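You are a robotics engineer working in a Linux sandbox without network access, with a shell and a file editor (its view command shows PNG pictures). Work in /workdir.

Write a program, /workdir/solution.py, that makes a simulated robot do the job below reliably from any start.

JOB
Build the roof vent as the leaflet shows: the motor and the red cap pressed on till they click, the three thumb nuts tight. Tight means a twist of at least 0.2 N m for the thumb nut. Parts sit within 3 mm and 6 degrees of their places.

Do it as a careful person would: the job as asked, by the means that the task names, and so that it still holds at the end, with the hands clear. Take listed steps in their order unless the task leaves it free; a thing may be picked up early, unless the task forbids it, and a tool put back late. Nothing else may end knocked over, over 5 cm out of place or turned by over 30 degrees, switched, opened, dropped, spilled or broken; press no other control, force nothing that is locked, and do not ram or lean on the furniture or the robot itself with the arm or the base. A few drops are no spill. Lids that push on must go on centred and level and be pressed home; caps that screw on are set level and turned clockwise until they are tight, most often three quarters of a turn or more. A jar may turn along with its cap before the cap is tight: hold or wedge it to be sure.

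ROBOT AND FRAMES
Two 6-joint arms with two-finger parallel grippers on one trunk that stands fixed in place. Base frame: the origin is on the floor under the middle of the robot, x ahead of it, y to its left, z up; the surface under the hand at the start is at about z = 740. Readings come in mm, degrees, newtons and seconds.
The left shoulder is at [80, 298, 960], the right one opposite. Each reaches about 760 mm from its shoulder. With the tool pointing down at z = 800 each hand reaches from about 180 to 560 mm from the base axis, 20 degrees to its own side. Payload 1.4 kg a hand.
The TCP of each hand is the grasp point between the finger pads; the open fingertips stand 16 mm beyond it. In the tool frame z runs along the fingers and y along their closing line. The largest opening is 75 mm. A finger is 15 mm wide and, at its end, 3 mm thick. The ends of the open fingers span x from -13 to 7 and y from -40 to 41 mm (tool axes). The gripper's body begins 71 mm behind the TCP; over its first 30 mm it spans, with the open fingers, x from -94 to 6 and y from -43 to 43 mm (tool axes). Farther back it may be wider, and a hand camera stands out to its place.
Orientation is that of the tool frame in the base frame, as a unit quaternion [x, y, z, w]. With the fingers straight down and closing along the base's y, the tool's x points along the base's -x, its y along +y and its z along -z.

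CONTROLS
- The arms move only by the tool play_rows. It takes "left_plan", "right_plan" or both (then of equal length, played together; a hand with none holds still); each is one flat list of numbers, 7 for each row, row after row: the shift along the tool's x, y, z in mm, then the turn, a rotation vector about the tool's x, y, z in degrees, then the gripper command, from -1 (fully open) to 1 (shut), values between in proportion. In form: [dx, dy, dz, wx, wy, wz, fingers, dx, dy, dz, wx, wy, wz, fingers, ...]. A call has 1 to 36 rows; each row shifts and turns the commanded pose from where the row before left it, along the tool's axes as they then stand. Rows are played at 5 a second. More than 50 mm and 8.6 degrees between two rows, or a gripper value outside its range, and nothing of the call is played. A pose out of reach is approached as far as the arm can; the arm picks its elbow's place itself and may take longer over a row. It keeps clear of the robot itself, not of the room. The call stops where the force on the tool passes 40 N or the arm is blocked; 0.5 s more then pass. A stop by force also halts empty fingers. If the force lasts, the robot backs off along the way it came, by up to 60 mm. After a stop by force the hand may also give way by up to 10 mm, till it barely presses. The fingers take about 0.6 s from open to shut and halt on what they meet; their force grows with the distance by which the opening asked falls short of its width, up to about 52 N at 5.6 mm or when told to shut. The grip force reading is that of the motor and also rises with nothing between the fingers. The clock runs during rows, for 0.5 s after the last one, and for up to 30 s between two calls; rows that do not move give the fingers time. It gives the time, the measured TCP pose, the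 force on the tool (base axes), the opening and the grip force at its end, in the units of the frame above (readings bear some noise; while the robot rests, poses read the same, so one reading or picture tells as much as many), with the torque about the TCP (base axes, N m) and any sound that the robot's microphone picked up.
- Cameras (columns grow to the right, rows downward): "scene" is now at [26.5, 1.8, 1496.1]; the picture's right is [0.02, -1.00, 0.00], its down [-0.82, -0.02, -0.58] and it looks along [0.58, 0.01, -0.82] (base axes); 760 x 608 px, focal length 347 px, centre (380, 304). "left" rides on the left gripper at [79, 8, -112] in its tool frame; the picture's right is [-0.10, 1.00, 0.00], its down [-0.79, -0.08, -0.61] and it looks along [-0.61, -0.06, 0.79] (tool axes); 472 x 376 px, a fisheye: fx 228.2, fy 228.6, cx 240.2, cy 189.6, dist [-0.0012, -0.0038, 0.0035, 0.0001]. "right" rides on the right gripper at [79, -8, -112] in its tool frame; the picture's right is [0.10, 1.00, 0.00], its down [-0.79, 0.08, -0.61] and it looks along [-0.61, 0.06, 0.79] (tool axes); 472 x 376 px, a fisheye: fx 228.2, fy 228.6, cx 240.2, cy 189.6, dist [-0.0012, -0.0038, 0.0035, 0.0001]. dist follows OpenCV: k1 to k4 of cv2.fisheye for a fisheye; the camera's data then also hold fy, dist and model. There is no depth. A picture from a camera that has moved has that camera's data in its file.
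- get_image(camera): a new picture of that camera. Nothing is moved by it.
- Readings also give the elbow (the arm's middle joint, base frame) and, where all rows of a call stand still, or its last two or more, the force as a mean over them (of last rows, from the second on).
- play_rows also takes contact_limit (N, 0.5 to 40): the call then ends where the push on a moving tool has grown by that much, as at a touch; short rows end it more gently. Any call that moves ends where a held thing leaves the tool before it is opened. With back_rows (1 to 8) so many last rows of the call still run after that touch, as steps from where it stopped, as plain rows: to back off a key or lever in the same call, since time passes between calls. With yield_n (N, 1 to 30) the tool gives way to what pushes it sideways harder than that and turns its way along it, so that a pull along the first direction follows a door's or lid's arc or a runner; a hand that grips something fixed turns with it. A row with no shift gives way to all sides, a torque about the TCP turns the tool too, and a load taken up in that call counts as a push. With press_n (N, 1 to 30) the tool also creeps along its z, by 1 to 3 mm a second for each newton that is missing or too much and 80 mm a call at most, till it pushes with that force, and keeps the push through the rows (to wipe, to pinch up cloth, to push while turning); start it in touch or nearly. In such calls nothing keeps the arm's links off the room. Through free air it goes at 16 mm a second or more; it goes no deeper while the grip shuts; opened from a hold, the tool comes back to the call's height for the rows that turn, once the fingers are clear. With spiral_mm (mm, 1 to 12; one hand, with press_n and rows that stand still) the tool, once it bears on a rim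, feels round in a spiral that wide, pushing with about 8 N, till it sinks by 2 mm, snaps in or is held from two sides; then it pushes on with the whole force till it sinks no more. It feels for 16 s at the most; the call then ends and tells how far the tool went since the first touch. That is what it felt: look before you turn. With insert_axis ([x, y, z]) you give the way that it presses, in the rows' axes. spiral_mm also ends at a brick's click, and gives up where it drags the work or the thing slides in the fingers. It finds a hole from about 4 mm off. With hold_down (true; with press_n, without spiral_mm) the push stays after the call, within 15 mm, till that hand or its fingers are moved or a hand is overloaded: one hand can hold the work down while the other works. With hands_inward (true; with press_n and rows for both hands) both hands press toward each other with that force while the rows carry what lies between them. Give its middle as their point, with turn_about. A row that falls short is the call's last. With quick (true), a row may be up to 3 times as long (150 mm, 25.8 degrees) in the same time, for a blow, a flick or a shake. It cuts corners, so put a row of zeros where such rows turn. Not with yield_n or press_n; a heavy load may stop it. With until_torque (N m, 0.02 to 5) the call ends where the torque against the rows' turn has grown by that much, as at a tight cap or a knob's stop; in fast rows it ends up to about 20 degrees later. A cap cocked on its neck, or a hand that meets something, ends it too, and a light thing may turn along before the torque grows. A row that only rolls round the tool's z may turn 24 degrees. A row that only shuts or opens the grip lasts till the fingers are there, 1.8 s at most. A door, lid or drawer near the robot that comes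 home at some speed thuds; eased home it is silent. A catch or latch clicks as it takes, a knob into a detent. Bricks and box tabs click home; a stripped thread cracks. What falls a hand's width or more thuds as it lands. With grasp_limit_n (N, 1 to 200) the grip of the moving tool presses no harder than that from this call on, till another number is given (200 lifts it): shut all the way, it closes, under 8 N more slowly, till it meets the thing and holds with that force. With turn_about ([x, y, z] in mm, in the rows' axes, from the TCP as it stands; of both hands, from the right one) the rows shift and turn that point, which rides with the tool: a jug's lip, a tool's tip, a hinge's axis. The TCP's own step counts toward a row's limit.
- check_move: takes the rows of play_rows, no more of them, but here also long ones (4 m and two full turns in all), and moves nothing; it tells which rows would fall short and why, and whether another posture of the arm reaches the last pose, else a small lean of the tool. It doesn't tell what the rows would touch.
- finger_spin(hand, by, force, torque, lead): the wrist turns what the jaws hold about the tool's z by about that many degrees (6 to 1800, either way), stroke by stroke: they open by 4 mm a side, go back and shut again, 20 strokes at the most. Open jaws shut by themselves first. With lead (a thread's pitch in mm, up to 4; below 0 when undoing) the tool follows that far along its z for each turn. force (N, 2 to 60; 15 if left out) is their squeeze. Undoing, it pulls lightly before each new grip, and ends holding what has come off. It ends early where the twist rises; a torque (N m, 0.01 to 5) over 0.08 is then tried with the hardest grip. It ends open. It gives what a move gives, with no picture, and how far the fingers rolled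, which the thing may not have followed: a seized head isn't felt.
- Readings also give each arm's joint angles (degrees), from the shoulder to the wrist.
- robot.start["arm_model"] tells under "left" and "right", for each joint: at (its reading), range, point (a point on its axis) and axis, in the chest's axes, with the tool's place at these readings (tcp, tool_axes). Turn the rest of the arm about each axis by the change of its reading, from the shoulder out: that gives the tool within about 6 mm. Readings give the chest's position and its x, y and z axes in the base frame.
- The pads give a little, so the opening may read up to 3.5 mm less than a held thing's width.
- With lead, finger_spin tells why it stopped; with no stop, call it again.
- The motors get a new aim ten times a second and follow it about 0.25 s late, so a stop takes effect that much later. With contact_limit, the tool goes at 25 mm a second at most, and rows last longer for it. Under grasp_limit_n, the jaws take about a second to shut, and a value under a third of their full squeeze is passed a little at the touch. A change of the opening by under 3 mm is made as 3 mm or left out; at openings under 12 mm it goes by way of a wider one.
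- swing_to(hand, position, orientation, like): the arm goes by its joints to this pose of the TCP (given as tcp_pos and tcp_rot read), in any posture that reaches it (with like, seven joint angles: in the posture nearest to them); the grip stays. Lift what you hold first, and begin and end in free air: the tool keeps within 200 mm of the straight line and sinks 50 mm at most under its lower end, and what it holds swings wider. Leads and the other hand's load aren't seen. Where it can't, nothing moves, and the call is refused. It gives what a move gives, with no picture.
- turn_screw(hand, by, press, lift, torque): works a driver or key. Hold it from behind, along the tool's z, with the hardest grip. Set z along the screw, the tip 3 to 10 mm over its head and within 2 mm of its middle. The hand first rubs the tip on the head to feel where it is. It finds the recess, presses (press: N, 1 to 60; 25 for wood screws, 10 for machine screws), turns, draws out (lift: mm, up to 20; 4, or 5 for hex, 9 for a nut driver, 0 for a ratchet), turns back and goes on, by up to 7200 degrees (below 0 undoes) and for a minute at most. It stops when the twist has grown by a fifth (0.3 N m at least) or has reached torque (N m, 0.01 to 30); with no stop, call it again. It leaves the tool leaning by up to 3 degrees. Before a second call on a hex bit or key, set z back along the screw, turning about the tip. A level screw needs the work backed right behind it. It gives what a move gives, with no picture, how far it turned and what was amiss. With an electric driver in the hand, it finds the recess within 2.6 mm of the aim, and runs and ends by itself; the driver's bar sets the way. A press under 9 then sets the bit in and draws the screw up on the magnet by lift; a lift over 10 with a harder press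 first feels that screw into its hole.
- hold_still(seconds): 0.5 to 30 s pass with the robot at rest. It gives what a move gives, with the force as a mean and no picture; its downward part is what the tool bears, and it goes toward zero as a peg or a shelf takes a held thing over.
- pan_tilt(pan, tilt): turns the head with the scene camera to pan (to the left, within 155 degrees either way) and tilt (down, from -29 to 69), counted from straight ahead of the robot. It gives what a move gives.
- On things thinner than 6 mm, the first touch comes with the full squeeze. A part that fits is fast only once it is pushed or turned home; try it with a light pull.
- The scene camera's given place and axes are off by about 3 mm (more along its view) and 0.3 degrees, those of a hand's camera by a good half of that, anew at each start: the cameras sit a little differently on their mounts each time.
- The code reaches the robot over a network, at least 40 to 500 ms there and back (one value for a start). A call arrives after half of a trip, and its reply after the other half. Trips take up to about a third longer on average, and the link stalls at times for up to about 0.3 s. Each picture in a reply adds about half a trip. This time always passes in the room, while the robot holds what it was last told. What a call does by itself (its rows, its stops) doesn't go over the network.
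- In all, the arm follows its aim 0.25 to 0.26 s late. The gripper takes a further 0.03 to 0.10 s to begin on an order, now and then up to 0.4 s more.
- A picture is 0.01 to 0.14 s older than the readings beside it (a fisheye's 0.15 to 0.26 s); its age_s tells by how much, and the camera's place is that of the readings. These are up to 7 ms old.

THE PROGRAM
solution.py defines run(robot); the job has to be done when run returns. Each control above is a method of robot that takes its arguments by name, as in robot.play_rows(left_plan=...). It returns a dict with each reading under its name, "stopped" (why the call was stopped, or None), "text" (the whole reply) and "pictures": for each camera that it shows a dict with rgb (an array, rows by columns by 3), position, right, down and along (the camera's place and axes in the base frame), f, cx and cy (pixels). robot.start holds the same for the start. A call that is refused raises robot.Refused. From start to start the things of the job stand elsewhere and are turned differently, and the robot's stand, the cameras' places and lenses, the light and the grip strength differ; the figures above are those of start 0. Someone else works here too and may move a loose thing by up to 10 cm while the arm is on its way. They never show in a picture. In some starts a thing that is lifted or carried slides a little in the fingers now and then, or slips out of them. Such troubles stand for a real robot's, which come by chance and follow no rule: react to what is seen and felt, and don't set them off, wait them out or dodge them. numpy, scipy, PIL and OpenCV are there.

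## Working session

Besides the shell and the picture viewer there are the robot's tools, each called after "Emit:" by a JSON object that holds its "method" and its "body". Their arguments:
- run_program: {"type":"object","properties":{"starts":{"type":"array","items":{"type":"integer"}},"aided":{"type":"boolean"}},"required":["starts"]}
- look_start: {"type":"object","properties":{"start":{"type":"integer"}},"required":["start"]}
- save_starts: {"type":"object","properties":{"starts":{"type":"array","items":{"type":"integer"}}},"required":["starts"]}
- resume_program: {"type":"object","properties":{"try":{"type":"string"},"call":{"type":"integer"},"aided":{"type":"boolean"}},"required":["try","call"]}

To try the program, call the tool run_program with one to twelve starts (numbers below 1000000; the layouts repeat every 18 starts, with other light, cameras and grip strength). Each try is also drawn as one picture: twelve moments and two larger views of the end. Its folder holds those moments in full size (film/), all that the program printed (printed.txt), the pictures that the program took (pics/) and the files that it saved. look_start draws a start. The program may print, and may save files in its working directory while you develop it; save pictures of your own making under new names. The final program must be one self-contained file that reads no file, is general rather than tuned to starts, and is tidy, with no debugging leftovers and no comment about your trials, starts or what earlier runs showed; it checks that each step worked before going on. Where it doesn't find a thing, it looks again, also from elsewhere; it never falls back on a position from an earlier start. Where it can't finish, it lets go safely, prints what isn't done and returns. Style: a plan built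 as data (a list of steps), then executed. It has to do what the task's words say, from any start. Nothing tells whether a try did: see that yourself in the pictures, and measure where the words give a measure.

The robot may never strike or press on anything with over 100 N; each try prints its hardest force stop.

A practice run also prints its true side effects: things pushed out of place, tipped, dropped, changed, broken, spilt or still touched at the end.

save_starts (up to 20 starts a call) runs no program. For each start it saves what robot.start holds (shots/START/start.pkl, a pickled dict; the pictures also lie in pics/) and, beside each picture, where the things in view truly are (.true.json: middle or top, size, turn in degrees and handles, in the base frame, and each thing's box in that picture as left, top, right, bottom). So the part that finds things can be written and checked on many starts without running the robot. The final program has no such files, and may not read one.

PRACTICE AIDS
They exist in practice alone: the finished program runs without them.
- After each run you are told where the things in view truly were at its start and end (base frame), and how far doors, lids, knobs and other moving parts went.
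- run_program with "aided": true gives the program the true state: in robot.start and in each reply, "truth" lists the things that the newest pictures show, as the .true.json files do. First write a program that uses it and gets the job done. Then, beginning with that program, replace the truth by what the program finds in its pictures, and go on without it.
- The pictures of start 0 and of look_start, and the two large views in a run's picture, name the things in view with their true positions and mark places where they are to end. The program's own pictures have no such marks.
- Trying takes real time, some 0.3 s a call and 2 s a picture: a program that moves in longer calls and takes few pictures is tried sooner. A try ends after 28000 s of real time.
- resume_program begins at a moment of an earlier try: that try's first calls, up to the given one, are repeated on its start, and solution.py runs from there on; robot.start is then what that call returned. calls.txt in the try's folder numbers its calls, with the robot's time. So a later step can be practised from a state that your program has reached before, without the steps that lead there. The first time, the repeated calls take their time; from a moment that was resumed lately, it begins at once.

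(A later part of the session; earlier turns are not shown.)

```bash
cd /workdir; cat src/h_plan.py; cat src/f_bench.py
```

```text
# ---------------------------------------------------------------- the plan

@dataclass(eq=False)
class Step:
    """Which part goes where on the vent base, and how it is made fast. Heights are its foot's, over the table."""
    part: str
    axis: np.ndarray
    mouth: float            # where it first meets what takes it
    seat: float             # where it is home
    fastening: str          # 'rest', 'slide', 'snap' or 'thread'
    entry: float = 3.5      # how far below the mouth it has surely gone in


def build_plan():
    middle = np.zeros(3)
    return [Step('motor', middle, HOLDER_TOP + 1.5, 14.5, 'snap'),
            Step('wheel', middle, SHAFT_TOP, 61.5, 'rest'),
            Step('cap', middle, SHAFT_TOP, 85.5, 'snap'),
            Step('screen', middle, COLLAR_TOP, 55, 'rest'),
            *[Step(f'sleeve {k}', stud, STUD_TOP, 55, 'slide') for k, stud in enumerate(STUDS)],
            Step('dome', middle, STUD_TOP - 22, 85.3, 'rest'),
            *[Step(f'nut {k}', stud, STUD_TOP + 2, 110.3, 'thread', entry=1.4) for k, stud in enumerate(STUDS)]]


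def run(robot):
    fitter, plan = Fitter(robot), build_plan()
    try:
        fitter.prepare()
        while plan:
            fitter.carry_out(plan[0])
            plan.pop(0)
        print('The roof vent is built.')
    except Exception as trouble:    # whatever went wrong, the hands must let go and get clear
        print(f'Stopped: {trouble}. Not done: {", ".join(step.part for step in plan)}.')
    fitter.withdraw()
# ---------------------------------------------------------------- what is known of the bench

LOOSE = (4, 4, 0, 0, 0, 3)
STANDING = (.7, .7, .3, .5, .5, 0)
GIVE = (1, 1, 2.5, .5, .5, .5)
WHOLE_TABLE = grid((160, 160), (480, 160), 0) + [590, 0, TABLE]
LYING = [tipped(az, 90) for az in range(0, 180, 15)]
POSTURES = [tipped(az, tilt) for tilt in range(0, 181, 18)
            for az in np.linspace(0, 360, 1 + int(19 * np.sin(np.radians(tilt))), endpoint=False)]
UPRIGHT = 7     # degrees
VIEWPOINTS = (-30, 35, 70, 190), (-60, 50, 110, 165), (-5, 45, 60, 165)    # of the vent: heading, lean, distance, height
TABLE_EDGE = 230
ELBOW_ROOM = 75
STAND = 165, 900    # the robot's stand ends at this x and this height
OPEN_HAND = cKDTree(hand_points(75))


class Bench:
    """The things on the table and the two arms: finds, measures and gets about."""

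    def __init__(self, robot):
        self.robot = robot
        self.arms = []
        self.arms += [Arm(robot, name, self.arms) for name in ('left', 'right')]
        self.left, self.right = self.arms
        self.vent, self.board = Node(VENT.shape, kind=VENT), Node(BOARD.shape, kind=BOARD)
        self.parts = {name: Node(kind.shape, at, parent=self.board, kind=kind) for name, (kind, at) in ON_BOARD.items()}
        self.parts |= {name: Node(kind.shape, kind=kind) for name, kind in ON_TABLE.items()}
        self.head = Camera()
        self.decoys = []        # places where something else was taken for a lost part

    def things(self):
        return [self.vent, self.board, *self.parts.values()]

    def loose(self):
        """The things that stand on the table by themselves."""
        return [thing for thing in self.things()[1:] if thing.parent is None]

    def scene(self):
        return self.things() + [node for arm in self.arms for node in (arm.hand, *arm.fingers)]

    def riders(self, thing):
        return [other for other in self.things() if other.rides_on(thing)]

    def other(self, arm):
        return self.right if arm is self.left else self.left

    def hidden(self, part, eye):
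        """What share of a standing part's top the other parts hide from this place."""
        X = part.world(ring(part.kind.radius, part.kind.height))
        return np.any([other.shape.hides(other.local(X), other.local(eye), -1, 2) for other in self.parts.values()
                       if other is not part], 0).mean()

    # ---- getting about

    def distance(self, X, ignore):
        """How far these points keep from the things, up to 99 mm."""
        return min(thing.shape.distance(thing.local(X)) for thing in self.things() if thing not in ignore)

    def clearance(self, p, R, gap, ignore=()):
        """How far a hand at this pose keeps from the table, the robot's stand and the things."""
        X = hand_points(gap) @ R.T + p
        far = [thing for thing in self.things()[1:] if norm((thing.pose()[0] - p)[:2]) > thing.kind.radius + 220]
        return min(X[:, 2].min() - TABLE, (X[:, ::2] - STAND).max(1).min(), self.distance(X, [*ignore, *far]))

    def aloft(self, arm, p, R):
        """Joint angles for a pose raised till the hand and its load pass over everything; it leans more if it must."""
        load = [] if arm.held is None else [arm.held.shape.vertices @ arm.held.R.T + arm.held.p]
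        X = np.vstack([hand_points(75), *load])
        cruise = max(thing.pose()[0][2] + thing.kind.height for thing in self.riders(self.vent)) + 28
        for spare, extra in itertools.product((SPARE, -99), range(0, 40, 3)):
            turned = R @ rot([0, -extra - max(tip_toward(-R[:, 2], facing(R)), 0), 0])
            pose = np.r_[p[:2], max(p[2], cruise - (X @ turned[2]).min())], turned
            if arm.room(*pose) > 3 and arm.spare(*pose) > spare:
                return arm.solve(*pose)
        raise Trouble(f'the {arm.name} arm cannot reach there')

    def route(self, arm, p, R):
        """Joint waypoints up, across and down to a pose; the arm swings where it is least stretched."""
        if norm((p - arm.hand.p)[:2]) < 25 and norm(rotvec(R @ arm.hand.R.T)) < 12:
            return arm.line(p, R)
        up, over = self.aloft(arm, *arm.hand.pose()), self.aloft(arm, p, R)
        shares = [.2, *[.7] * 5] if over[2] > up[2] else [.8, *[.3] * 5]
        return arm.line(*arm.pose(up)) + [up + shares * (over - up), over] + arm.line(p, R, arm.pose(over))

    def first_in_reach(self, arm, options):
        """The best of the options (merit, place, tool axes, ...) that the hand can come down to."""
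        for option in sorted(options, key=lambda option: -option[0]):
            with contextlib.suppress(Trouble):
                arm.line(*option[1:3], arm.pose(self.aloft(arm, *option[1:3])))
                return option
        return (-99,)

    def crowded(self, arm, route):
        """Whether this route takes the hand too near the other one."""
        gaps = [self.apart(arm.pose(q), self.other(arm).hand.pose()) for q in arm.course(route, 30)]
        return min(gaps) < min(gaps[0] - 5, ELBOW_ROOM - 10)

    def travel(self, arm, p, R, opening=None):
        """Takes a hand to a pose; the other hand, if idle and in the way, is parked first."""
        route, other = self.route(arm, p, R), self.other(arm)
        if other.held is None and norm(p - self.berth(arm)) > 1 and self.crowded(arm, route):
            self.park(other)
        arm.move(route, opening=opening)

    @staticmethod
    def apart(one, other):
        """How far apart two hands at these poses are, up to 100 mm."""
        X = (hand_points(75) @ one[1].T + one[0] - other[0]) @ other[1]
        return min(OPEN_HAND.query(X, distance_upper_bound=100)[0].min(), 100)

    @staticmethod
    def berth(arm):
        return np.array([240, 450 * arm.side, 1000])

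    def park(self, arm):
        if norm(self.berth(arm) - arm.hand.p) > 30:
            self.travel(arm, self.berth(arm), leaning(20 * arm.side, 12))

    # ---- finding things

    def lookouts(self):
        """Views of the whole table: from the head, with the arms out of the way, and then from each hand."""
        for arm in self.arms:
            self.park(arm)
        for pan, tilt in ((5, 52), (20, 44)):
            self.robot.pan_tilt(pan=pan, tilt=tilt)
            picture = self.robot.get_image(camera='scene')['pictures']['scene']
            self.head.put(picture['position'], axes_of(picture))
            yield View(picture, self.head)
        for arm in self.arms:
            self.travel(arm, np.array([520, 240 * arm.side, 1000]), leaning(0, 20), 75)
            yield arm.picture()
            self.park(arm)

    def rank(self, view, thing, starts, reach, step, blur):
        """Tries the thing round each start (place, yaw); gives the best (score, place, yaw) of each, best first."""
        bodies, shifts, hits = self.riders(thing) or [thing], grid((reach, step), (reach, step), 0, 0, 0, 0), []
        scene = bodies + [finger for arm in self.arms if view.node is arm.camera for finger in arm.fingers]
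        for p, yaw in starts:
            thing.p, thing.R = p, rot_z(yaw)
            free = abs(self.vent.local(p + shifts[:, :3])[:, :2]).max(1) > (0 if thing is self.vent else 110)
            scores = np.where(free, sweep(view, bodies, scene, p, shifts, blur, 2 * blur), -1)
            hits.append((scores.max(), p + shifts[scores.argmax(), :3], yaw))
        return sorted(hits, key=lambda hit: -hit[0])

    def locate(self, view, thing, centres):
        """Sets the thing to its likeliest place within 80 mm of the centres, and tells how well that is borne out.

        The board looks much like the table, so it is found by way of a nut that stands on it.
        """
        period = thing.kind.period or 1
        if thing is self.board:
            spots = [nut.p for nut in self.riders(thing) if nut.kind is NUT]
            seeds = self.rank(view, Node(NUT.shape), [(centre + BOARD.height * UP, 0) for centre in centres], 80, 5, 1.5)[:2]
            starts = [(p - rot_z(yaw) @ spot, yaw) for _, p, _ in seeds for spot in spots for yaw in range(0, 360, 8)]
            starts.append((np.r_[thing.p[:2], TABLE], heading(thing.R[:, 0])))
        else:
            seeds = self.rank(view, thing, itertools.product(centres, (-16, 0, 16) if period > 1 else (0,)), 80, 8, 2.5)[:3]
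            starts = [(p, yaw) for _, p, _ in seeds for yaw in np.arange(-(period // 2), period / 2, 4)]
        starts = [(p, yaw + turn) for _, p, yaw in self.rank(view, thing, starts, 8, 2.5, 1.5)[:3] for turn in range(-4, 5, 2)]
        score, thing.p, yaw = self.rank(view, thing, starts, 6, 1.5, 1)[0]
        thing.R = rot_z(yaw)
        Fit([view], self.riders(thing), self.riders(thing), {thing: LOOSE}, (2, 1.5))
        if thing is self.vent:
            view.balance(thing.world(ring(88, FLANGE)))
        return score

    def ground(self, X):
        """The height of the table, or of the board, under these points."""
        return TABLE + BOARD.height * (abs(self.board.local(X)[..., :2]) < [103, 52]).all(-1)

    def glimpse(self, view, part, centres):
        """Like locate, but by its main body alone, for a part that may have fallen over. The leaflet is no place for it."""
        kind, eye, hits = part.kind, view.node.pose()[0], [(-1, part.world(part.kind.middle))]
        index, tint, *_ = kind.shape.solids[0]
        body = Shape().solid(kind.shape.vertices[index] - kind.middle, tint)
        for centre in centres:
            X = centre + grid((80, 3), (80, 3), 0)
            X[:, 2] = self.ground(X)
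            ahead, aside = abs(self.vent.local(X)[:, :2]).T
            free = (np.maximum(ahead, aside) > 120) & (X[:, 0] > TABLE_EDGE) & ((X[:, 0] < self.vent.p[0] + 140) | (aside > 270))
            for other in self.things():
                if other is not part:
                    free &= ~other.shape.hides(other.local(X + 8 * UP), other.local(eye), -1, 5 * other.kind.tumbles)
            for decoy in self.decoys:
                free &= norm((X - decoy)[:, :2], axis=1) > 20
            for R in (EYE3, *LYING) if free.any() else ():
                Y = X[free] + (kind.middle[2] if R is EYE3 else kind.radius) * UP
                scores = sweep(view, [Node(body, Y.mean(0), R)], [], Y.mean(0), np.c_[Y - Y.mean(0), 0 * Y], 1, 2)
                hits.append((scores.max(), Y[scores.argmax()]))
        score, middle = max(hits, key=lambda hit: hit[0])
        part.put(middle - kind.middle, EYE3)
        return score

    def find(self, things, *areas):
        """Finds these things in these areas or anywhere on the table, from one lookout after another."""
        for view in self.lookouts():
            for centres in (*areas, WHOLE_TABLE):
                things = [thing for thing in things
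                          if (self.glimpse if thing.kind.tumbles else self.locate)(view, thing, centres) < .5 * thing.kind.clarity]
                if not things:
                    return
        raise Lost(f'the {things[0].kind.name} is nowhere to be seen')

    def nearest(self, p):
        return min(self.arms, key=lambda arm: norm(arm.chain.points[0] - p))

    def look_round(self, part):
        """Close views of a part from three sides."""
        middle, views = part.world(part.kind.middle), []
        arm = self.nearest(middle)
        for turn, lean in ((-40, 40), (40, 40), (0, 5)):
            for share, height in itertools.product((1, .5), range(50, 130, 15)):
                p, R = middle + height * UP, leaning(heading(middle - arm.chain.points[0]) + share * turn, lean + 30 * (1 - share))
                if arm.room(p, R) > 3 and self.clearance(p, R, 75, [part]) > 15:
                    self.travel(arm, p, R, 75)
                    view = arm.picture()
                    self.measure([view], {})
                    view.node = Camera(None, *arm.camera.pose())
                    view.node.white = arm.camera.white
                    views.append(view)
                    break
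        return views

    def examine(self, part, views):
        """Works out from these views how a part lies; tells whether it is that part at all."""
        kind, middle, hits, fits = part.kind, part.world(part.kind.middle), [], []
        shifts, eyes = grid((15, 3), (15, 3), (12, 3), 0, 0, 0), {view.node: view.node.pose() for view in views}
        for R in POSTURES:
            part.put(middle - R @ kind.middle, R)
            scores = sum((sweep(view, [part], [part], middle, shifts, 2, 6) for view in views), np.zeros(len(shifts)))
            hits.append((scores.max(), part.p + shifts[scores.argmax(), :3], R))
        starts = [(hit, 1) for hit in (hits[0], hits[-1])] + [(hit, 10) for hit in sorted(hits, key=lambda hit: -hit[0])[:8]]
        for (_, part.p, part.R), turn in starts:
            free = {part: (3, 3, 3, turn, turn, turn)} | dict.fromkeys(eyes, (.7, .7, .7, 0, 0, 0))
            fit = Fit(views, [part], self.things(), free, (6, 4, 2.5, 1.5, 1.5), eyes)
            X = part.world(kind.shape.vertices)
            sunk = min(X[:, 2].min() - TABLE, self.board.shape.distance(self.board.local(X))) < -3
            fits.append((fit.merit + 4 * (turn == 1) - 12 * sunk, fit.share[part], part.p, part.R))
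        _, share, part.p, part.R = max(fits, key=lambda fit: fit[0])
        if kind is SLEEVE and tilt_of(part.R) > 90:     # its ends are alike
            part.put(part.world(kind.height * UP), part.R @ rot([180, 0, 0]))
        if tilt_of(part.R) < UPRIGHT:
            part.R = EYE3
        return share > .5 * kind.clarity and self.distance(part.world([kind.middle]), [part, self.board]) > 4

    def search(self, part):
        """Finds a lost part again: on the board, which may have been moved, or by itself."""
        around = lambda thing: box((-70, 70), (-70, 70), (TABLE,)) + thing.pose()[0] * [1, 1, 0]
        place = part.p if part.parent is self.board else None
        if place is not None:
            self.find([self.board], around(self.board))
        part.attach(None)
        area, self.decoys = around(part), []
        for _ in range(6):
            self.find([part], area, WHOLE_TABLE - [120, 0, 0])
            self.decoys.append(part.p)
            if not part.kind.tumbles or self.examine(part, self.look_round(part)):
                break
        else:
            raise Lost(f'the {part.kind.name} is nowhere to be seen')
        if place is not None and norm((self.board.local(part.p) - place)[:2]) < 10 and tilt_of(part.R) < UPRIGHT:
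            part.attach(self.board)

    # ---- measuring with the hand cameras

    def measure(self, views, free, guesses=({},), touching=None, reaches=(6, 4, 2.5, 1.5, 1.5)):
        """Fits the hands that took these views, and the free things, to them and to the vent.

        A guess gives nodes the poses to start from; a later guess counts only if it fits clearly
        better than the first. What a touching hand shows is not learnt: the arm gives under load.
        """
        arms = [arm for arm in self.arms if any(view.node is arm.camera for view in views)]
        bodies = [thing for thing in self.things() if any(thing.rides_on(node) for node in (self.vent, *free))]
        bodies += [finger for arm in arms if arm.held is not None for finger in arm.fingers]
        origins = {arm.hand: arm.pose(arm.q) for arm in arms if arm is not touching}
        free = free | {arm.hand: np.hstack([arm.doubt(), np.diag(GIVE)]) if arm is touching else arm.doubt() for arm in arms}
        first = {node: (node.p, node.R) for node in free}

        def attempt(guess, reaches):
            for node, pose in (first | guess).items():
                node.p, node.R = pose
            return Fit(views, bodies, self.scene(), free, reaches, origins)

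        fits = [attempt(guess, reaches) for guess in guesses]
        if fits[0].count[self.vent] > 60 and max(fit.share[self.vent] for fit in fits) < .75:
            fits.append(attempt({}, (14, 10, 8, *reaches)))
        fit = max(fits, key=lambda fit: fit.merit + 4 * (fit is fits[0]))
        for node, pose in fit.poses.items():
            node.p, node.R = pose
        for arm in arms:
            if arm is not touching:
                arm.learn(fit.spread[arm.hand])
        return fit

    def overlook(self, arm, az, lean, distance, height):
        """Takes a hand to a viewpoint of the vent; the right hand's is the mirror image of the left one's."""
        self.travel(arm, self.vent.p - distance * flat(az * arm.side) + height * UP, leaning(az * arm.side, lean))

    def calibrate(self, arm, viewpoints):
        """Learns where the camera sits on the hand, and where the hand truly is; tells whether the vent showed each time."""
        arm.forget()
        for k, viewpoint in enumerate(viewpoints):
            self.overlook(arm, *viewpoint)
            view = arm.picture()
            if k == 0:
                Fit([view], arm.fingers, [arm.hand, *arm.fingers], {arm.camera: (2, 2, 2, .15, .15, .15)}, (8, 6, 4, 3, 2, 1.5))
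                for blur, reach, step in ((3.5, 8, 1), (2, 1.5, .5)):
                    eye, axes = arm.camera.pose()
                    guesses = grid(0, 0, 0, (reach, step), (reach, step), (min(reach, 6), 2 * step))
                    guesses[:, 3:] = guesses[:, 3:] @ axes.T
                    turn = rot(-guesses[sweep(view, self.things(), self.scene(), eye, guesses, blur, 9).argmax(), 3:])
                    arm.hand.put(eye + turn @ (arm.hand.p - eye), turn @ arm.hand.R)
            if self.measure([view], {}, reaches=(8, 6, 4, 3, 2, 1.5, 1.5)).share[self.vent] < .5:
                return False
            if k == 0:
                view.balance(self.vent.world(ring(88, FLANGE)))
        return True

    def prepare(self):
        self.find([self.vent, *self.loose()])
        for arm in (self.right, self.left):
            self.park(self.other(arm))
            if not any(self.calibrate(arm, np.roll(VIEWPOINTS, k, 0)) for k in range(len(VIEWPOINTS))):
                raise Trouble(f'the {arm.name} camera does not find the vent')

    def find_holes(self, views, dome):
        """Sets the dome's turn by its holes, which are dark spots on a circle; tells whether they showed."""
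        turns, darkness = np.arange(0, 360, .25), 0
        X = dome.world([[STUD_CIRCLE * flat(turn + beside) + DOME_BRIM * UP for turn in turns] for beside in (0, -4.5, 4.5)])
        for view in views:
            uv, eye = view.pixels(X), view.node.pose()[0]
            seen = view.shows(uv).ravel()
            for other in self.scene():
                seen &= ~other.shape.hides(other.local(X.reshape(-1, 3) + 3 * UP), other.local(eye), -1, 2 * (other is not dome))
            spot, *sides = np.log(sample(cv2.GaussianBlur(view.image, (0, 0), .7).sum(2) + 10, uv))
            darkness += (seen.reshape(3, -1).all(0) * (np.min(sides, 0) - spot)).clip(0, .5).reshape(3, -1).sum(0)
        darkness = gaussian_filter1d(darkness, 4, mode='wrap')
        if darkness.max() > .55:
            dome.R = dome.R @ rot_z(wrap(turns[darkness.argmax()], STUD_SPACING))
        return darkness.max() > .55

    def spot(self, arm, part, reach, least):
        """Measures a part that stands under the hand, within reach of its place; it is lost if too little of it shows."""
        view, thing = arm.picture(), self.board if part.parent is self.board else part
        free, guesses = {part: STANDING}, [{}]
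        if thing.parent is None:
            pose, yaw = thing.pose(), heading(thing.R[:, 0])
            _, p, _ = self.rank(view, thing, [(thing.p, yaw)], reach, 2.5, 2)[0]
            turns = range(-6, 7, 2) if thing is self.board else grid((thing.kind.period / 2, 2))[:, 0]
            _, p, yaw = self.rank(view, thing, [(p, yaw + turn) for turn in turns], 3, 1.5, 1.2)[0]
            thing.p, thing.R = pose
            free[thing], guesses = LOOSE, [{}, {thing: (p, rot_z(yaw))}]
        fit = self.measure([view], free, guesses)
        witness = part if fit.count[part] >= 8 else thing
        if fit.share[witness] < least * witness.kind.clarity:
            raise Lost(f'the {part.kind.name} is not where it was')
        if part.kind is DOME:
            self.find_holes([view], part)
```

```bash
cd /workdir; cat src/e_arm.py; cat src/c_parts.py
```

```text
# ---------------------------------------------------------------- arms

REST = np.array([287, 272, 1006])      # where a hand rests; there its TCP is read truest
SPARE = 14      # with less than this left to stretch, an arm is hard to steer


class Arm:
    """One arm: its readings, its calibration, its hand and camera, and its moves.

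    Joint angles q are always as read; poses are the true ones, as far as the calibration knows.
    """
    # Spread of the calibration's terms: joint offsets, sag, gearing, slack, then shifts of shoulder and tool.
    SLACK = np.array([.12, .1, .12, .15, .25, .25])
    SPREAD = np.r_[.5, 1.2, 1.2, 3, 1.7, 2.5, 1, 1, 1, [.15] * 6, SLACK, 20, 20, 20, 1, 1, 1]
    STIFFNESS = np.radians([80, 80, 80, 10, 10, 10]) * 1000   # N mm per degree
    FRICTION = np.array([[.5, .44, 1.15, 1.5, .9, .92], [.62, .44, 1.3, 1.8, 1.12, 1.02]])   # degrees, forward and back
    DRAG = np.array([0, 0, 0, .44, .44, .44])   # rows by which the wrist trails the arm
    PULSE_START = np.array([1.2, 1.55, 1.5, 1.25, 1.45, 1.3])
    PULSE_GAIN = np.array([.45, .85, .8, .55, .5, .5])
    PULSE_NOISE = np.array([.07, .12, .14, .12, .08, .08])

    def __init__(self, robot, name, pair):
        self.robot, self.name, self.pair, self.side = robot, name, pair, 1 if name == 'left' else -1
        self.chain = Chain(self.side)
        self.forget()
        self.extra_lead, self.extra_kick = np.zeros((2, 6)), np.zeros((2, 6))
        self.hand = Node(PALM)
        self.fingers = [Node(shape, parent=self.hand) for shape in FINGERS.values()]
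        self.q, self.opening, self.held, self.clicked = None, 75.0, None, False
        self.adrift, self.calls = False, 0      # whether the commanded pose is in doubt; calls since it was last set
        self.read(robot.start)
        self.aim = p, R = self.chain.fk(self.q)
        picture = robot.start['pictures'][name]
        self.mount = (picture['position'] - p) @ R      # where the readings have the camera
        self.camera = Camera(None, self.mount, R.T @ axes_of(picture), self.hand)

    # ---- readings and calibration

    def forget(self):
        """Begins the calibration anew."""
        self.terms, self.covariance = np.zeros(len(self.SPREAD)), np.diag(self.SPREAD ** 2)
        H = self.sensitivity(self.chain.ik(REST * [1, self.side, 1], leaning(0, 0)))[:3]
        self.covariance -= self.covariance @ H.T @ np.linalg.solve(H @ self.covariance @ H.T + 4 ** 2 * EYE3, H @ self.covariance)

    def read(self, reply):
        get = lambda key: np.array(reply[f'{self.name}_{key}'], float)
        q = np.delete(get('joint angles'), 2)
        p, R = self.chain.fk(q)
        miss = np.r_[get('tcp_pos') - p, rotvec(Rotation.from_quat(get('tcp_rot')).as_matrix() @ R.T)]
        J = self.chain.jacobian(q)
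        q = q + np.linalg.solve(J.T @ J + 3 * np.eye(6), J.T @ miss)
        if self.q is not None:
            keep = np.ones(len(self.terms))
            keep[15:21] = np.exp(-abs(q - self.q) / 4 - .02)
            self.terms = self.terms * keep
            self.covariance = self.covariance * np.outer(keep, keep) + np.diag((1 - keep ** 2) * self.SPREAD ** 2)
        self.q, self.gap, self.twist = q, float(get('finger_gap')), get('torque')[2]
        self.hand.put(*self.pose(q))
        for finger, side in zip(self.fingers, FINGERS):
            finger.p = np.array([0, side * self.gap / 2, 0])

    def joint_errors(self, q):
        """What each of the calibration's joint terms adds to each joint's angle."""
        p, R = self.chain.fk(q)
        load = self.chain.jacobian(q, p - 110 * R[:, 2])[2] / [1, 7.5, 4.5, 1.5, 1, 1]
        return np.hstack([np.eye(6), np.diag(load)[:, 1:4], np.diag(q - [20, 40, 75, 40, 90, 0]) / 30, np.eye(6)])

    def pose(self, q):
        p, R = self.chain.fk(q + self.joint_errors(q) @ self.terms[:21])
        return p + self.terms[21:24] + R @ self.terms[24:], R

    def solve(self, p, R):
        """Joint angles for a pose, or None."""
        q = true = self.chain.ik(p - self.terms[21:24] - R @ self.terms[24:], R)
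        for _ in range(0 if true is None else 2):
            q = true - self.joint_errors(q) @ self.terms[:21]
        return q

    def room(self, p, R):
        return self.chain.room(self.solve(p, R))

    def spare(self, p, R):
        """How much farther the arm could stretch from a pose, by its readings and in truth."""
        return min(self.chain.spare(self.solve(p, R)), self.chain.spare(self.chain.ik(p, R)) + 10)

    def sensitivity(self, q):
        errors = self.joint_errors(q)
        shifts = np.vstack([np.hstack([EYE3, self.pose(q)[1]]), np.zeros((3, 6))])
        return np.hstack([self.chain.jacobian(q + errors @ self.terms[:21]) @ errors, shifts])

    def doubt(self):
        """The ways in which the hand's pose may be off."""
        H = self.sensitivity(self.q)
        return np.linalg.cholesky(H @ self.covariance @ H.T)

    def learn(self, spread):
        """Updates the calibration (a Kalman filter) so that it gives the pose to which the hand was just fitted."""
        H = self.sensitivity(self.q)
        before = H @ self.covariance @ H.T
        gain = self.covariance @ H.T @ np.linalg.inv(before)
        self.covariance = self.covariance + gain @ (spread - before) @ gain.T
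        for _ in range(3):
            p, R = self.pose(self.q)
            self.terms = self.terms + gain @ np.r_[self.hand.p - p, rotvec(self.hand.R @ R.T)]

    def picture(self):
        """A view from the hand; it is taken again if the arm has crept since it was last read."""
        for _ in range(3):
            picture, (p, R) = self.robot.get_image(camera=self.name)['pictures'][self.name], self.chain.fk(self.q)
            if norm(p + R @ self.mount - picture['position']) < 1.6:
                break
            self.read(self.robot.hold_still(seconds=.5))
        return View(picture, self.camera)

    # ---- moves

    def strain(self, q, force):
        """How far the joints' commands must lie beyond them for the tool to push with this force."""
        return np.degrees(force @ self.chain.jacobian(q)[:3]) / self.STIFFNESS

    def lead(self, q, way):
        """How far the commands must run ahead of the joints, against friction, to move them this way."""
        p, R = self.chain.fk(q)
        friction = self.FRICTION + self.extra_lead
        friction[:, 1] -= self.chain.jacobian(q, p - 110 * R[:, 2])[2, 1] * np.array([.143, .235])
        return np.clip(way, -1, 1) * np.where(way > 0, *friction)

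    def play(self, commands, openings=None, touch=False, **options):
        """Commands these joint angles (and finger gaps), one row each, or more where a row would be too long.

        Tells why the rows were stopped, if they were; unless a touch is expected, that is trouble.
        """
        if self.adrift or (self.calls > 12 and not touch):
            self.settle()
        rows, limit, stopped = [], 3 if options.get('quick') else 1, None
        load = 0 if self.held is None else self.held.kind.weight
        for q, opening in zip(commands, [self.opening] * len(commands) if openings is None else openings):
            (p0, R0), (p1, R1) = self.aim, self.chain.fk(q + self.strain(q, load * UP))
            turn = rotvec(R0.T @ R1)
            n = int(max(norm(p1 - p0) / 48, norm(turn) / 8.4) / limit) + 1
            rows += [[*(p1 - p0) @ R0 @ rot(turn * k / n) / n, *turn / n, 1 - opening / 37.5] for k in range(n)]
            self.aim, self.opening = (p1, R1), opening
        while rows and not stopped:
            self.adrift, self.calls = True, self.calls + 1
            reply = self.robot.play_rows(**{f'{self.name}_plan': np.ravel(rows[:36]).tolist()}, **options)
            stopped, rows = reply['stopped'] or ('out of reach' if 'out of reach' in reply['text'] else None), rows[36:]
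            self.adrift, self.clicked = bool(stopped), self.clicked or 'snap' in (reply.get('heard') or '')
            for arm in self.pair:
                arm.read(reply)
        if self.held is not None and self.gap < max(self.held.kind.width - 8, .6):
            part, self.held = self.held, None
            part.attach(None)
            raise Lost(f'the {part.kind.name} slipped out of the fingers')
        if stopped and not touch:
            raise Trouble(f'the {self.name} arm was stopped ({stopped})')
        return stopped

    def settle(self):
        """Makes the present pose the commanded one; stops, and rows at the limit of its reach, shift the latter."""
        p, R = self.chain.fk(self.q)
        if self.adrift:
            self.aim = p, R
        with contextlib.suppress(self.robot.Refused):
            self.read(self.robot.swing_to(hand=self.name, position=p.tolist(), like=np.insert(self.q, 2, 0).tolist(),
                                          orientation=Rotation.from_matrix(R).as_quat().tolist()))
            self.aim, self.adrift, self.calls = (p, R), False, 0

    def course(self, waypoints, step):
        """Joint angles along the waypoints, at most step apart at the TCP, slowing down toward the end."""
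        qs = np.array([self.q, *waypoints])
        lengths = [max(norm(move[:3]), 6 * norm(move[3:]), 4 * abs(b - a).max(), 1e-6)
                   for a, b in zip(qs, qs[1:]) for move in [self.chain.jacobian((a + b) / 2) @ (b - a)]]
        marks, left = np.r_[0, np.cumsum(lengths)], [0.0]
        while left[-1] < marks[-1]:
            left.append(left[-1] + min(step, 5 + .6 * left[-1], 10 + .5 * max(marks[-1] - left[-1], 0)))
        at = marks[-1] * (1 - np.array(left[::-1]) / left[-1])
        return np.stack([np.interp(at, marks, column) for column in qs.T], 1)

    def chase(self, qs, press=0):
        """Commands that take the joints from the first of these angles through the others, a row each."""
        steps = np.diff(qs, axis=0)
        way = np.sign(steps) * (np.ptp(qs, axis=0) > .25)
        speeds = (np.vstack([0 * steps[:1], steps]) + np.vstack([steps, 0 * steps[:1]])) / 2
        return [q + self.lead(q, w) + self.DRAG * speed + self.strain(q, -press * UP)
                for q, w, speed in zip(qs, [.8 * way[0], *way], speeds)] + [qs[-1] + self.lead(qs[-1], way[-1])]

    def move(self, waypoints, step=40, opening=None, touch=False):
        """Goes through joint waypoints, and learns from where it ends how far the commands must lead."""
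        qs = self.course(waypoints, step)
        way, commands = np.sign(qs[-1] - qs[-2]), self.chase(qs) + [qs[-1]]
        self.play(commands, None if opening is None else [opening] * len(commands), touch)
        if not touch:
            short = (qs[-1] - self.q) * way
            self.adrift |= abs(qs[-1] - self.q).max() > 1.3
            telling = (abs(qs[-1] - qs[max(len(qs) - 5, 0)]) > 1.5) & (abs(short) < 1.2)
            self.extra_lead[(way < 0).astype(int), range(6)] += .2 * short * telling
            self.extra_lead = self.extra_lead.clip(-.4 * self.FRICTION.max(0) - .2, .8)

    def path(self, poses):
        qs = [self.solve(p, R) for p, R in poses]
        if min(map(self.chain.room, qs)) < min(-1, self.chain.room(self.q) - .5):
            raise Trouble(f'the {self.name} arm cannot reach there')
        return qs

    def line(self, p, R, start=None):
        """Joint waypoints along the straight line to a pose."""
        p0, R0 = start or self.hand.pose()
        turn = rotvec(R @ R0.T)
        n = int(max(norm(p - p0) / 20, norm(turn) / 6)) + 1
        return self.path((p0 + (p - p0) * k / n, rot(turn * k / n) @ R0) for k in range(1, n + 1))

    def go(self, p, R, step=15, **options):
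        self.move(self.line(p, R), step, **options)

    def lift(self, height, back=0, touch=False):
        self.go(self.hand.p + height * UP - back * flat(facing(self.hand.R)), self.hand.R, 9, touch=touch)

    def pulse(self, change):
        """Jogs the joints by about so much: a short kick past their friction, then back to rest."""
        q, way, back = self.q, np.sign(change), (change < 0).astype(int)
        kick = self.PULSE_START * self.lead(q, way) + way * self.extra_kick[back, range(6)] + change / self.PULSE_GAIN
        self.play([q + kick, q + change], quick=True)
        short = (q + change - self.q) * way
        self.extra_kick[back, range(6)] += .6 * np.clip(short, -.5, .5) + .12 * (short > .8 * abs(change))
        self.extra_kick = self.extra_kick.clip(-.8, 1.2)

    def trim(self, p, R, at=None, tolerance=1.0, weights=(1, 1, .6, .6, .6, .3), tries=8):
        """Jogs the hand to a pose, judged at a point that rides with it; tells whether it got within the tolerance."""
        self.path([(p, R)])
        at, weights = self.hand.local(self.hand.p if at is None else at), np.array(weights)
        for left in range(tries, -1, -1):
            point = self.hand.world(at)
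            miss = weights * np.r_[p + R @ at - point, rotvec(R @ self.hand.R.T)]
            if norm(miss) < tolerance or not left:
                return norm(miss) < tolerance
            J = weights[:, None] * self.chain.jacobian(self.q, self.chain.fk(self.q)[0] + point - self.hand.p)
            plans = []
            for used in np.array(list(itertools.product((0, 1), repeat=6))[1:]):
                change = np.linalg.solve((J * used).T @ (J * used) + .3 * np.eye(6), (J * used).T @ miss)
                noise = norm(J * used * (self.PULSE_NOISE + .15 * abs(change)))
                plans.append((np.hypot(norm(miss - J @ change), noise), change))
            change = min(plans, key=lambda plan: plan[0])[1]
            if self.chain.room(self.q + change) < min(1, self.chain.room(self.q)) or self.chain.spare(self.q) < SPARE / 2 + 1:
                return False
            self.pulse(change / max(1, abs(change).max() / 1.5))

    def dip(self, depth):
        """Lowers the hand (or lifts it) by the shoulder alone, which keeps the other joints where they are."""
        change = np.eye(6)[1] * depth / -self.chain.jacobian(self.q)[2, 1]
        lead = self.q + self.lead(self.q, np.sign(change))
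        self.play([lead + k * change for k in (0, .25, .5, .75, 1, 1)] + [self.q + change], touch=True)

    def drift(self):
        """How far the hand moves to the side for each millimetre of a dip."""
        way = self.chain.jacobian(self.q)[:3, 1]
        return way / -way[2] + UP

    def push(self, force):
        """Presses straight down with about this force, and eases off."""
        strain = self.strain(self.q, -force * UP)
        strain[3:] = strain[3:].clip(-5, 5)
        strain += self.lead(self.q, np.eye(6)[1])
        self.play([self.q + k * strain for k in (.3, .55, .8, 1, 1, 1, .5, 0)], touch=True)

    def wiggle(self, force=3):
        """Presses down lightly while a growing push to the side goes round, so that a held part finds its hole."""
        lead = self.q + self.lead(self.q, np.eye(6)[1])
        pushes = [(1.5 + k / 8.5) * flat(60 * k) - force * min(1, (k + 1) / 4) * UP for k in range(18)]
        self.play([lead + self.strain(self.q, push) for push in (0 * UP, *pushes, -force * UP, -force * UP)], touch=True)

    def jaws(self, opening, squeeze=200, rows=3):
        """Opens or shuts the fingers, with the arm at ease."""
        self.play([self.q] * rows, [opening] * rows, touch=True, grasp_limit_n=squeeze)

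# ---------------------------------------------------------------- the kit and the hand

HOLDER_TOP, FLANGE, COLLAR_TOP, SHAFT_TOP, STUD_TOP = 32.0, 54.6, 65.2, 97.5, 116.8
STUD_CIRCLE, STUD_SPACING = 77.1, 120
STUDS = [STUD_CIRCLE * flat(k * STUD_SPACING) for k in range(3)]
DOME_BRIM = 23.7        # height of its holes


def vent_shape():
    """The given base: plinth, flange, collar, motor holder and studs. Its x points to the far stud."""
    vent = Shape().loop(box((-106.4, 106.4), (-106.4, 106.4), (51.2,))[[0, 2, 3, 1]], COOL)
    vent.loop(ring(99, FLANGE), LIGHT, (-1, -.4)).loop(ring(99, FLANGE), LIGHT, (0, 1)).loop(ring(54.7, COLLAR_TOP), DARK)
    vent.loop(ring(21.4, HOLDER_TOP), LIGHT, (-1, .3)).loop(ring(15.8, HOLDER_TOP), DARK)
    vent.tube(55.7, 0, 64.9).tube(57.7, 40, 64.7).tube(98, 40, 54).tube(17, 0, 31.5).tube(20.3, 0, 31.5)
    for k in range(4):
        vent.solid(box((70, 105.4), (-105.4, 105.4), (0, 50.9)) @ rot_z(90 * k))
    for stud in STUDS:
        vent.lathe([(2.7, FLANGE), (2.7, STUD_TOP - .8), (1.9, STUD_TOP)], ANY, stud[:2])
    return vent


def board_shape():
    board = Shape().solid(box((-102.7, 102.7), (-51.5, 51.5), (2, 12.1)), ANY)
    for x, y in itertools.product((75, 25, -25), (28, -28)):
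        board.solid(box((x - 1.5, x + 1.5), (y - 1.5, y + 1.5), (12, 24)))     # the pegs
    return board


def motor_shape():
    motor = Shape().lathe([(14.8, 0), (15.8, 1), (15.8, 42.7), (14.3, 44.2)], STEEL).lathe([(6, 44), (6, 46.2)], GOLD)
    motor.lathe([(2.5, 45.4), (2.5, 82.2), (1.7, 83)], ANY)
    return motor.loop(ring(15.8, 16), ANY, (.4, 1), 0).loop(ring(15.8, 34.5), ANY, (.4, 1), 0)


def wheel_shape():
    wheel = Shape().lathe([(14.8, 0), (14.8, 22.8)], BLUE).loop(ring(14.8, 22.8), LIGHT, (0, 1)).loop(ring(2.8, 22.8), DARK)
    blade = np.vstack([box((14,), (-4.5, 4.5), (-.7, .7)), box((48.2,), (-15.3, 15.3), (-.7, .7))]) @ rot([-22.8, 0, 0]) + 5.8 * UP
    for k in range(7):
        wheel.solid(blade @ rot_z(k * 360 / 7), BLUE)
    return wheel


def cap_shape():
    return Shape(gloss=14).lathe([(9.15, 0), (9.15, 12.3), (7.6, 15), (4, 16.9), (.5, 17.4)], RED)


def screen_shape():
    screen = Shape().loop(ring(61.8, 47.5), DARK, (-1, -.2)).flanks(61.3, 2, 45, DARK)
    screen.loop(ring(61.8, 0), DARK, (0, .6)).loop(ring(61.8, 0), DARK, (.6, 1), GROUND)
    return screen.loop(ring(59, 0), LIGHT, (-1, -.3)).loop(ring(59, 47.5), LIGHT, (.3, 1)).tube(60.5, 0, 47.5)


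def sleeve_shape():
    return Shape().lathe([(6.7, 0), (6.7, 48.7)], GREY).loop(ring(3.1, 48.7), DARK)


def dome_shape():
    dome = Shape().lathe([(105, 0), (105, 4.3), (95.9, 22.4), (77, DOME_BRIM), (25, 32)], WHITE)
    return dome.lathe([(16.1, 31), (16.1, 53.8), (14.6, 55.3)], WHITE)


def nut_shape():
    nut = Shape(gloss=13).lathe([(13.3, 4.8), (13.3, 13.3), (12.7, 14)], GOLD)
    return nut.lathe([(7.6, 0), (7.6, 5.5)], GOLD).loop(ring(2.9, 14), DARK).loop(ring(2.9, 0), DARK).brow(13.1, 14.3, GOLD)


@dataclass(eq=False)
class Kind:
    """A kind of thing. Its frame has its origin in the middle of its foot and z along its axis."""
    name: str
    shape: Shape
    radius: float
    height: float
    period: float = 0       # the range of turns in which it is looked for (0: it is round)
    width: float = 0        # between the jaws
    grip: float = 0         # height of the TCP over its foot
    ahead: float = 0        # how far the pinched spot lies ahead of the TCP
    aside: float = 0        # how far its axis lies beside the jaws
    squeeze: float = 40     # N
    weight: float = 0       # N
    clarity: float = 1      # how well its edges show, beside those of a plain thing

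    @property
    def middle(self):
        """The middle of its main body."""
        return self.shape.solids[0][3]

    @property
    def tumbles(self):
        """Whether it is so slender that it may land any way up."""
        return self.radius < 40

    def pinched(self, gap):
        """Whether shut jaws with this gap hold it."""
        return max(self.width - 4.5, .6) < gap < self.width + 2.5


VENT = Kind('vent base', vent_shape(), 150, STUD_TOP, 48, clarity=.8)
BOARD = Kind('parts board', board_shape(), 115, 12, 360, clarity=.5)
MOTOR = Kind('motor', motor_shape(), 16, 83, width=32, grip=42, ahead=2, squeeze=50, weight=1.3, clarity=.5)
WHEEL = Kind('fan wheel', wheel_shape(), 50, 23, 360 / 7, width=29.6, grip=27, ahead=4, clarity=.6)
CAP = Kind('red cap', cap_shape(), 9, 17.4, width=18, grip=18.5, ahead=4)
SCREEN = Kind('fly screen', screen_shape(), 62, 47.5, width=3, grip=42, aside=60.4)
SLEEVE = Kind('sleeve', sleeve_shape(), 6.7, 48.7, width=13.4, grip=44)
DOME = Kind('dome', dome_shape(), 105, 55.3, width=32.2, grip=52, ahead=2, squeeze=50, weight=1.3)
NUT = Kind('thumb nut', nut_shape(), 13.5, 14, width=26.5, grip=20, ahead=7, clarity=.6)

# What the parts board holds, and where on it.
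ON_BOARD = {'motor': (MOTOR, (-77, 24, 4)), 'cap': (CAP, (-77, -32, 12)),
            **{f'sleeve {k}': (SLEEVE, (75 - 50 * k, 28, 12)) for k in range(3)},
            **{f'nut {k}': (NUT, (75 - 50 * k, -28, 12)) for k in range(3)}}
ON_TABLE = {'wheel': WHEEL, 'screen': SCREEN, 'dome': DOME}


def finger_shape(side):
    tip = [(6, 0, 16), (-5.5, .1, 16.2), (6.2, 2.5, 16.4), (-5.3, 2.7, 16.2),
           (6.3, 0, -30), (-47, 1.8, -30), (6.3, 12.7, -30), (-48, 5, -30)]
    root = [(7.5, -1, -25), (-45, -1, -25), (7.5, 16, -25), (-45, 8, -25), *box((7.5, -94), (-1, 28), (-70,))]
    return Shape().solid(np.array(tip) * [1, side, 1], DARK).solid(np.array(root) * [1, side, 1])


FINGERS = {side: finger_shape(side) for side in (1, -1)}
PALM = Shape().solid(box((-94, 6), (-43, 43), (-101, -68))).solid(box((-74, -14), (-30, 30), (-220, -100)))
FINGER_POINTS = {side: shape.cloud(6) for side, shape in FINGERS.items()}
BODY_POINTS = np.vstack([PALM.cloud(12), Shape().solid(box((74, 103), (-22, 22), (-138, -108))).cloud(8),
                         Shape().solid(box((-14, 80), (-14, 14), (-160, -128))).cloud(10)])


def hand_points(gap):
    """Points all over a hand and its camera, in the tool's axes."""
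    return np.vstack([BODY_POINTS] + [points + [0, side * gap / 2, 0] for side, points in FINGER_POINTS.items()])
```

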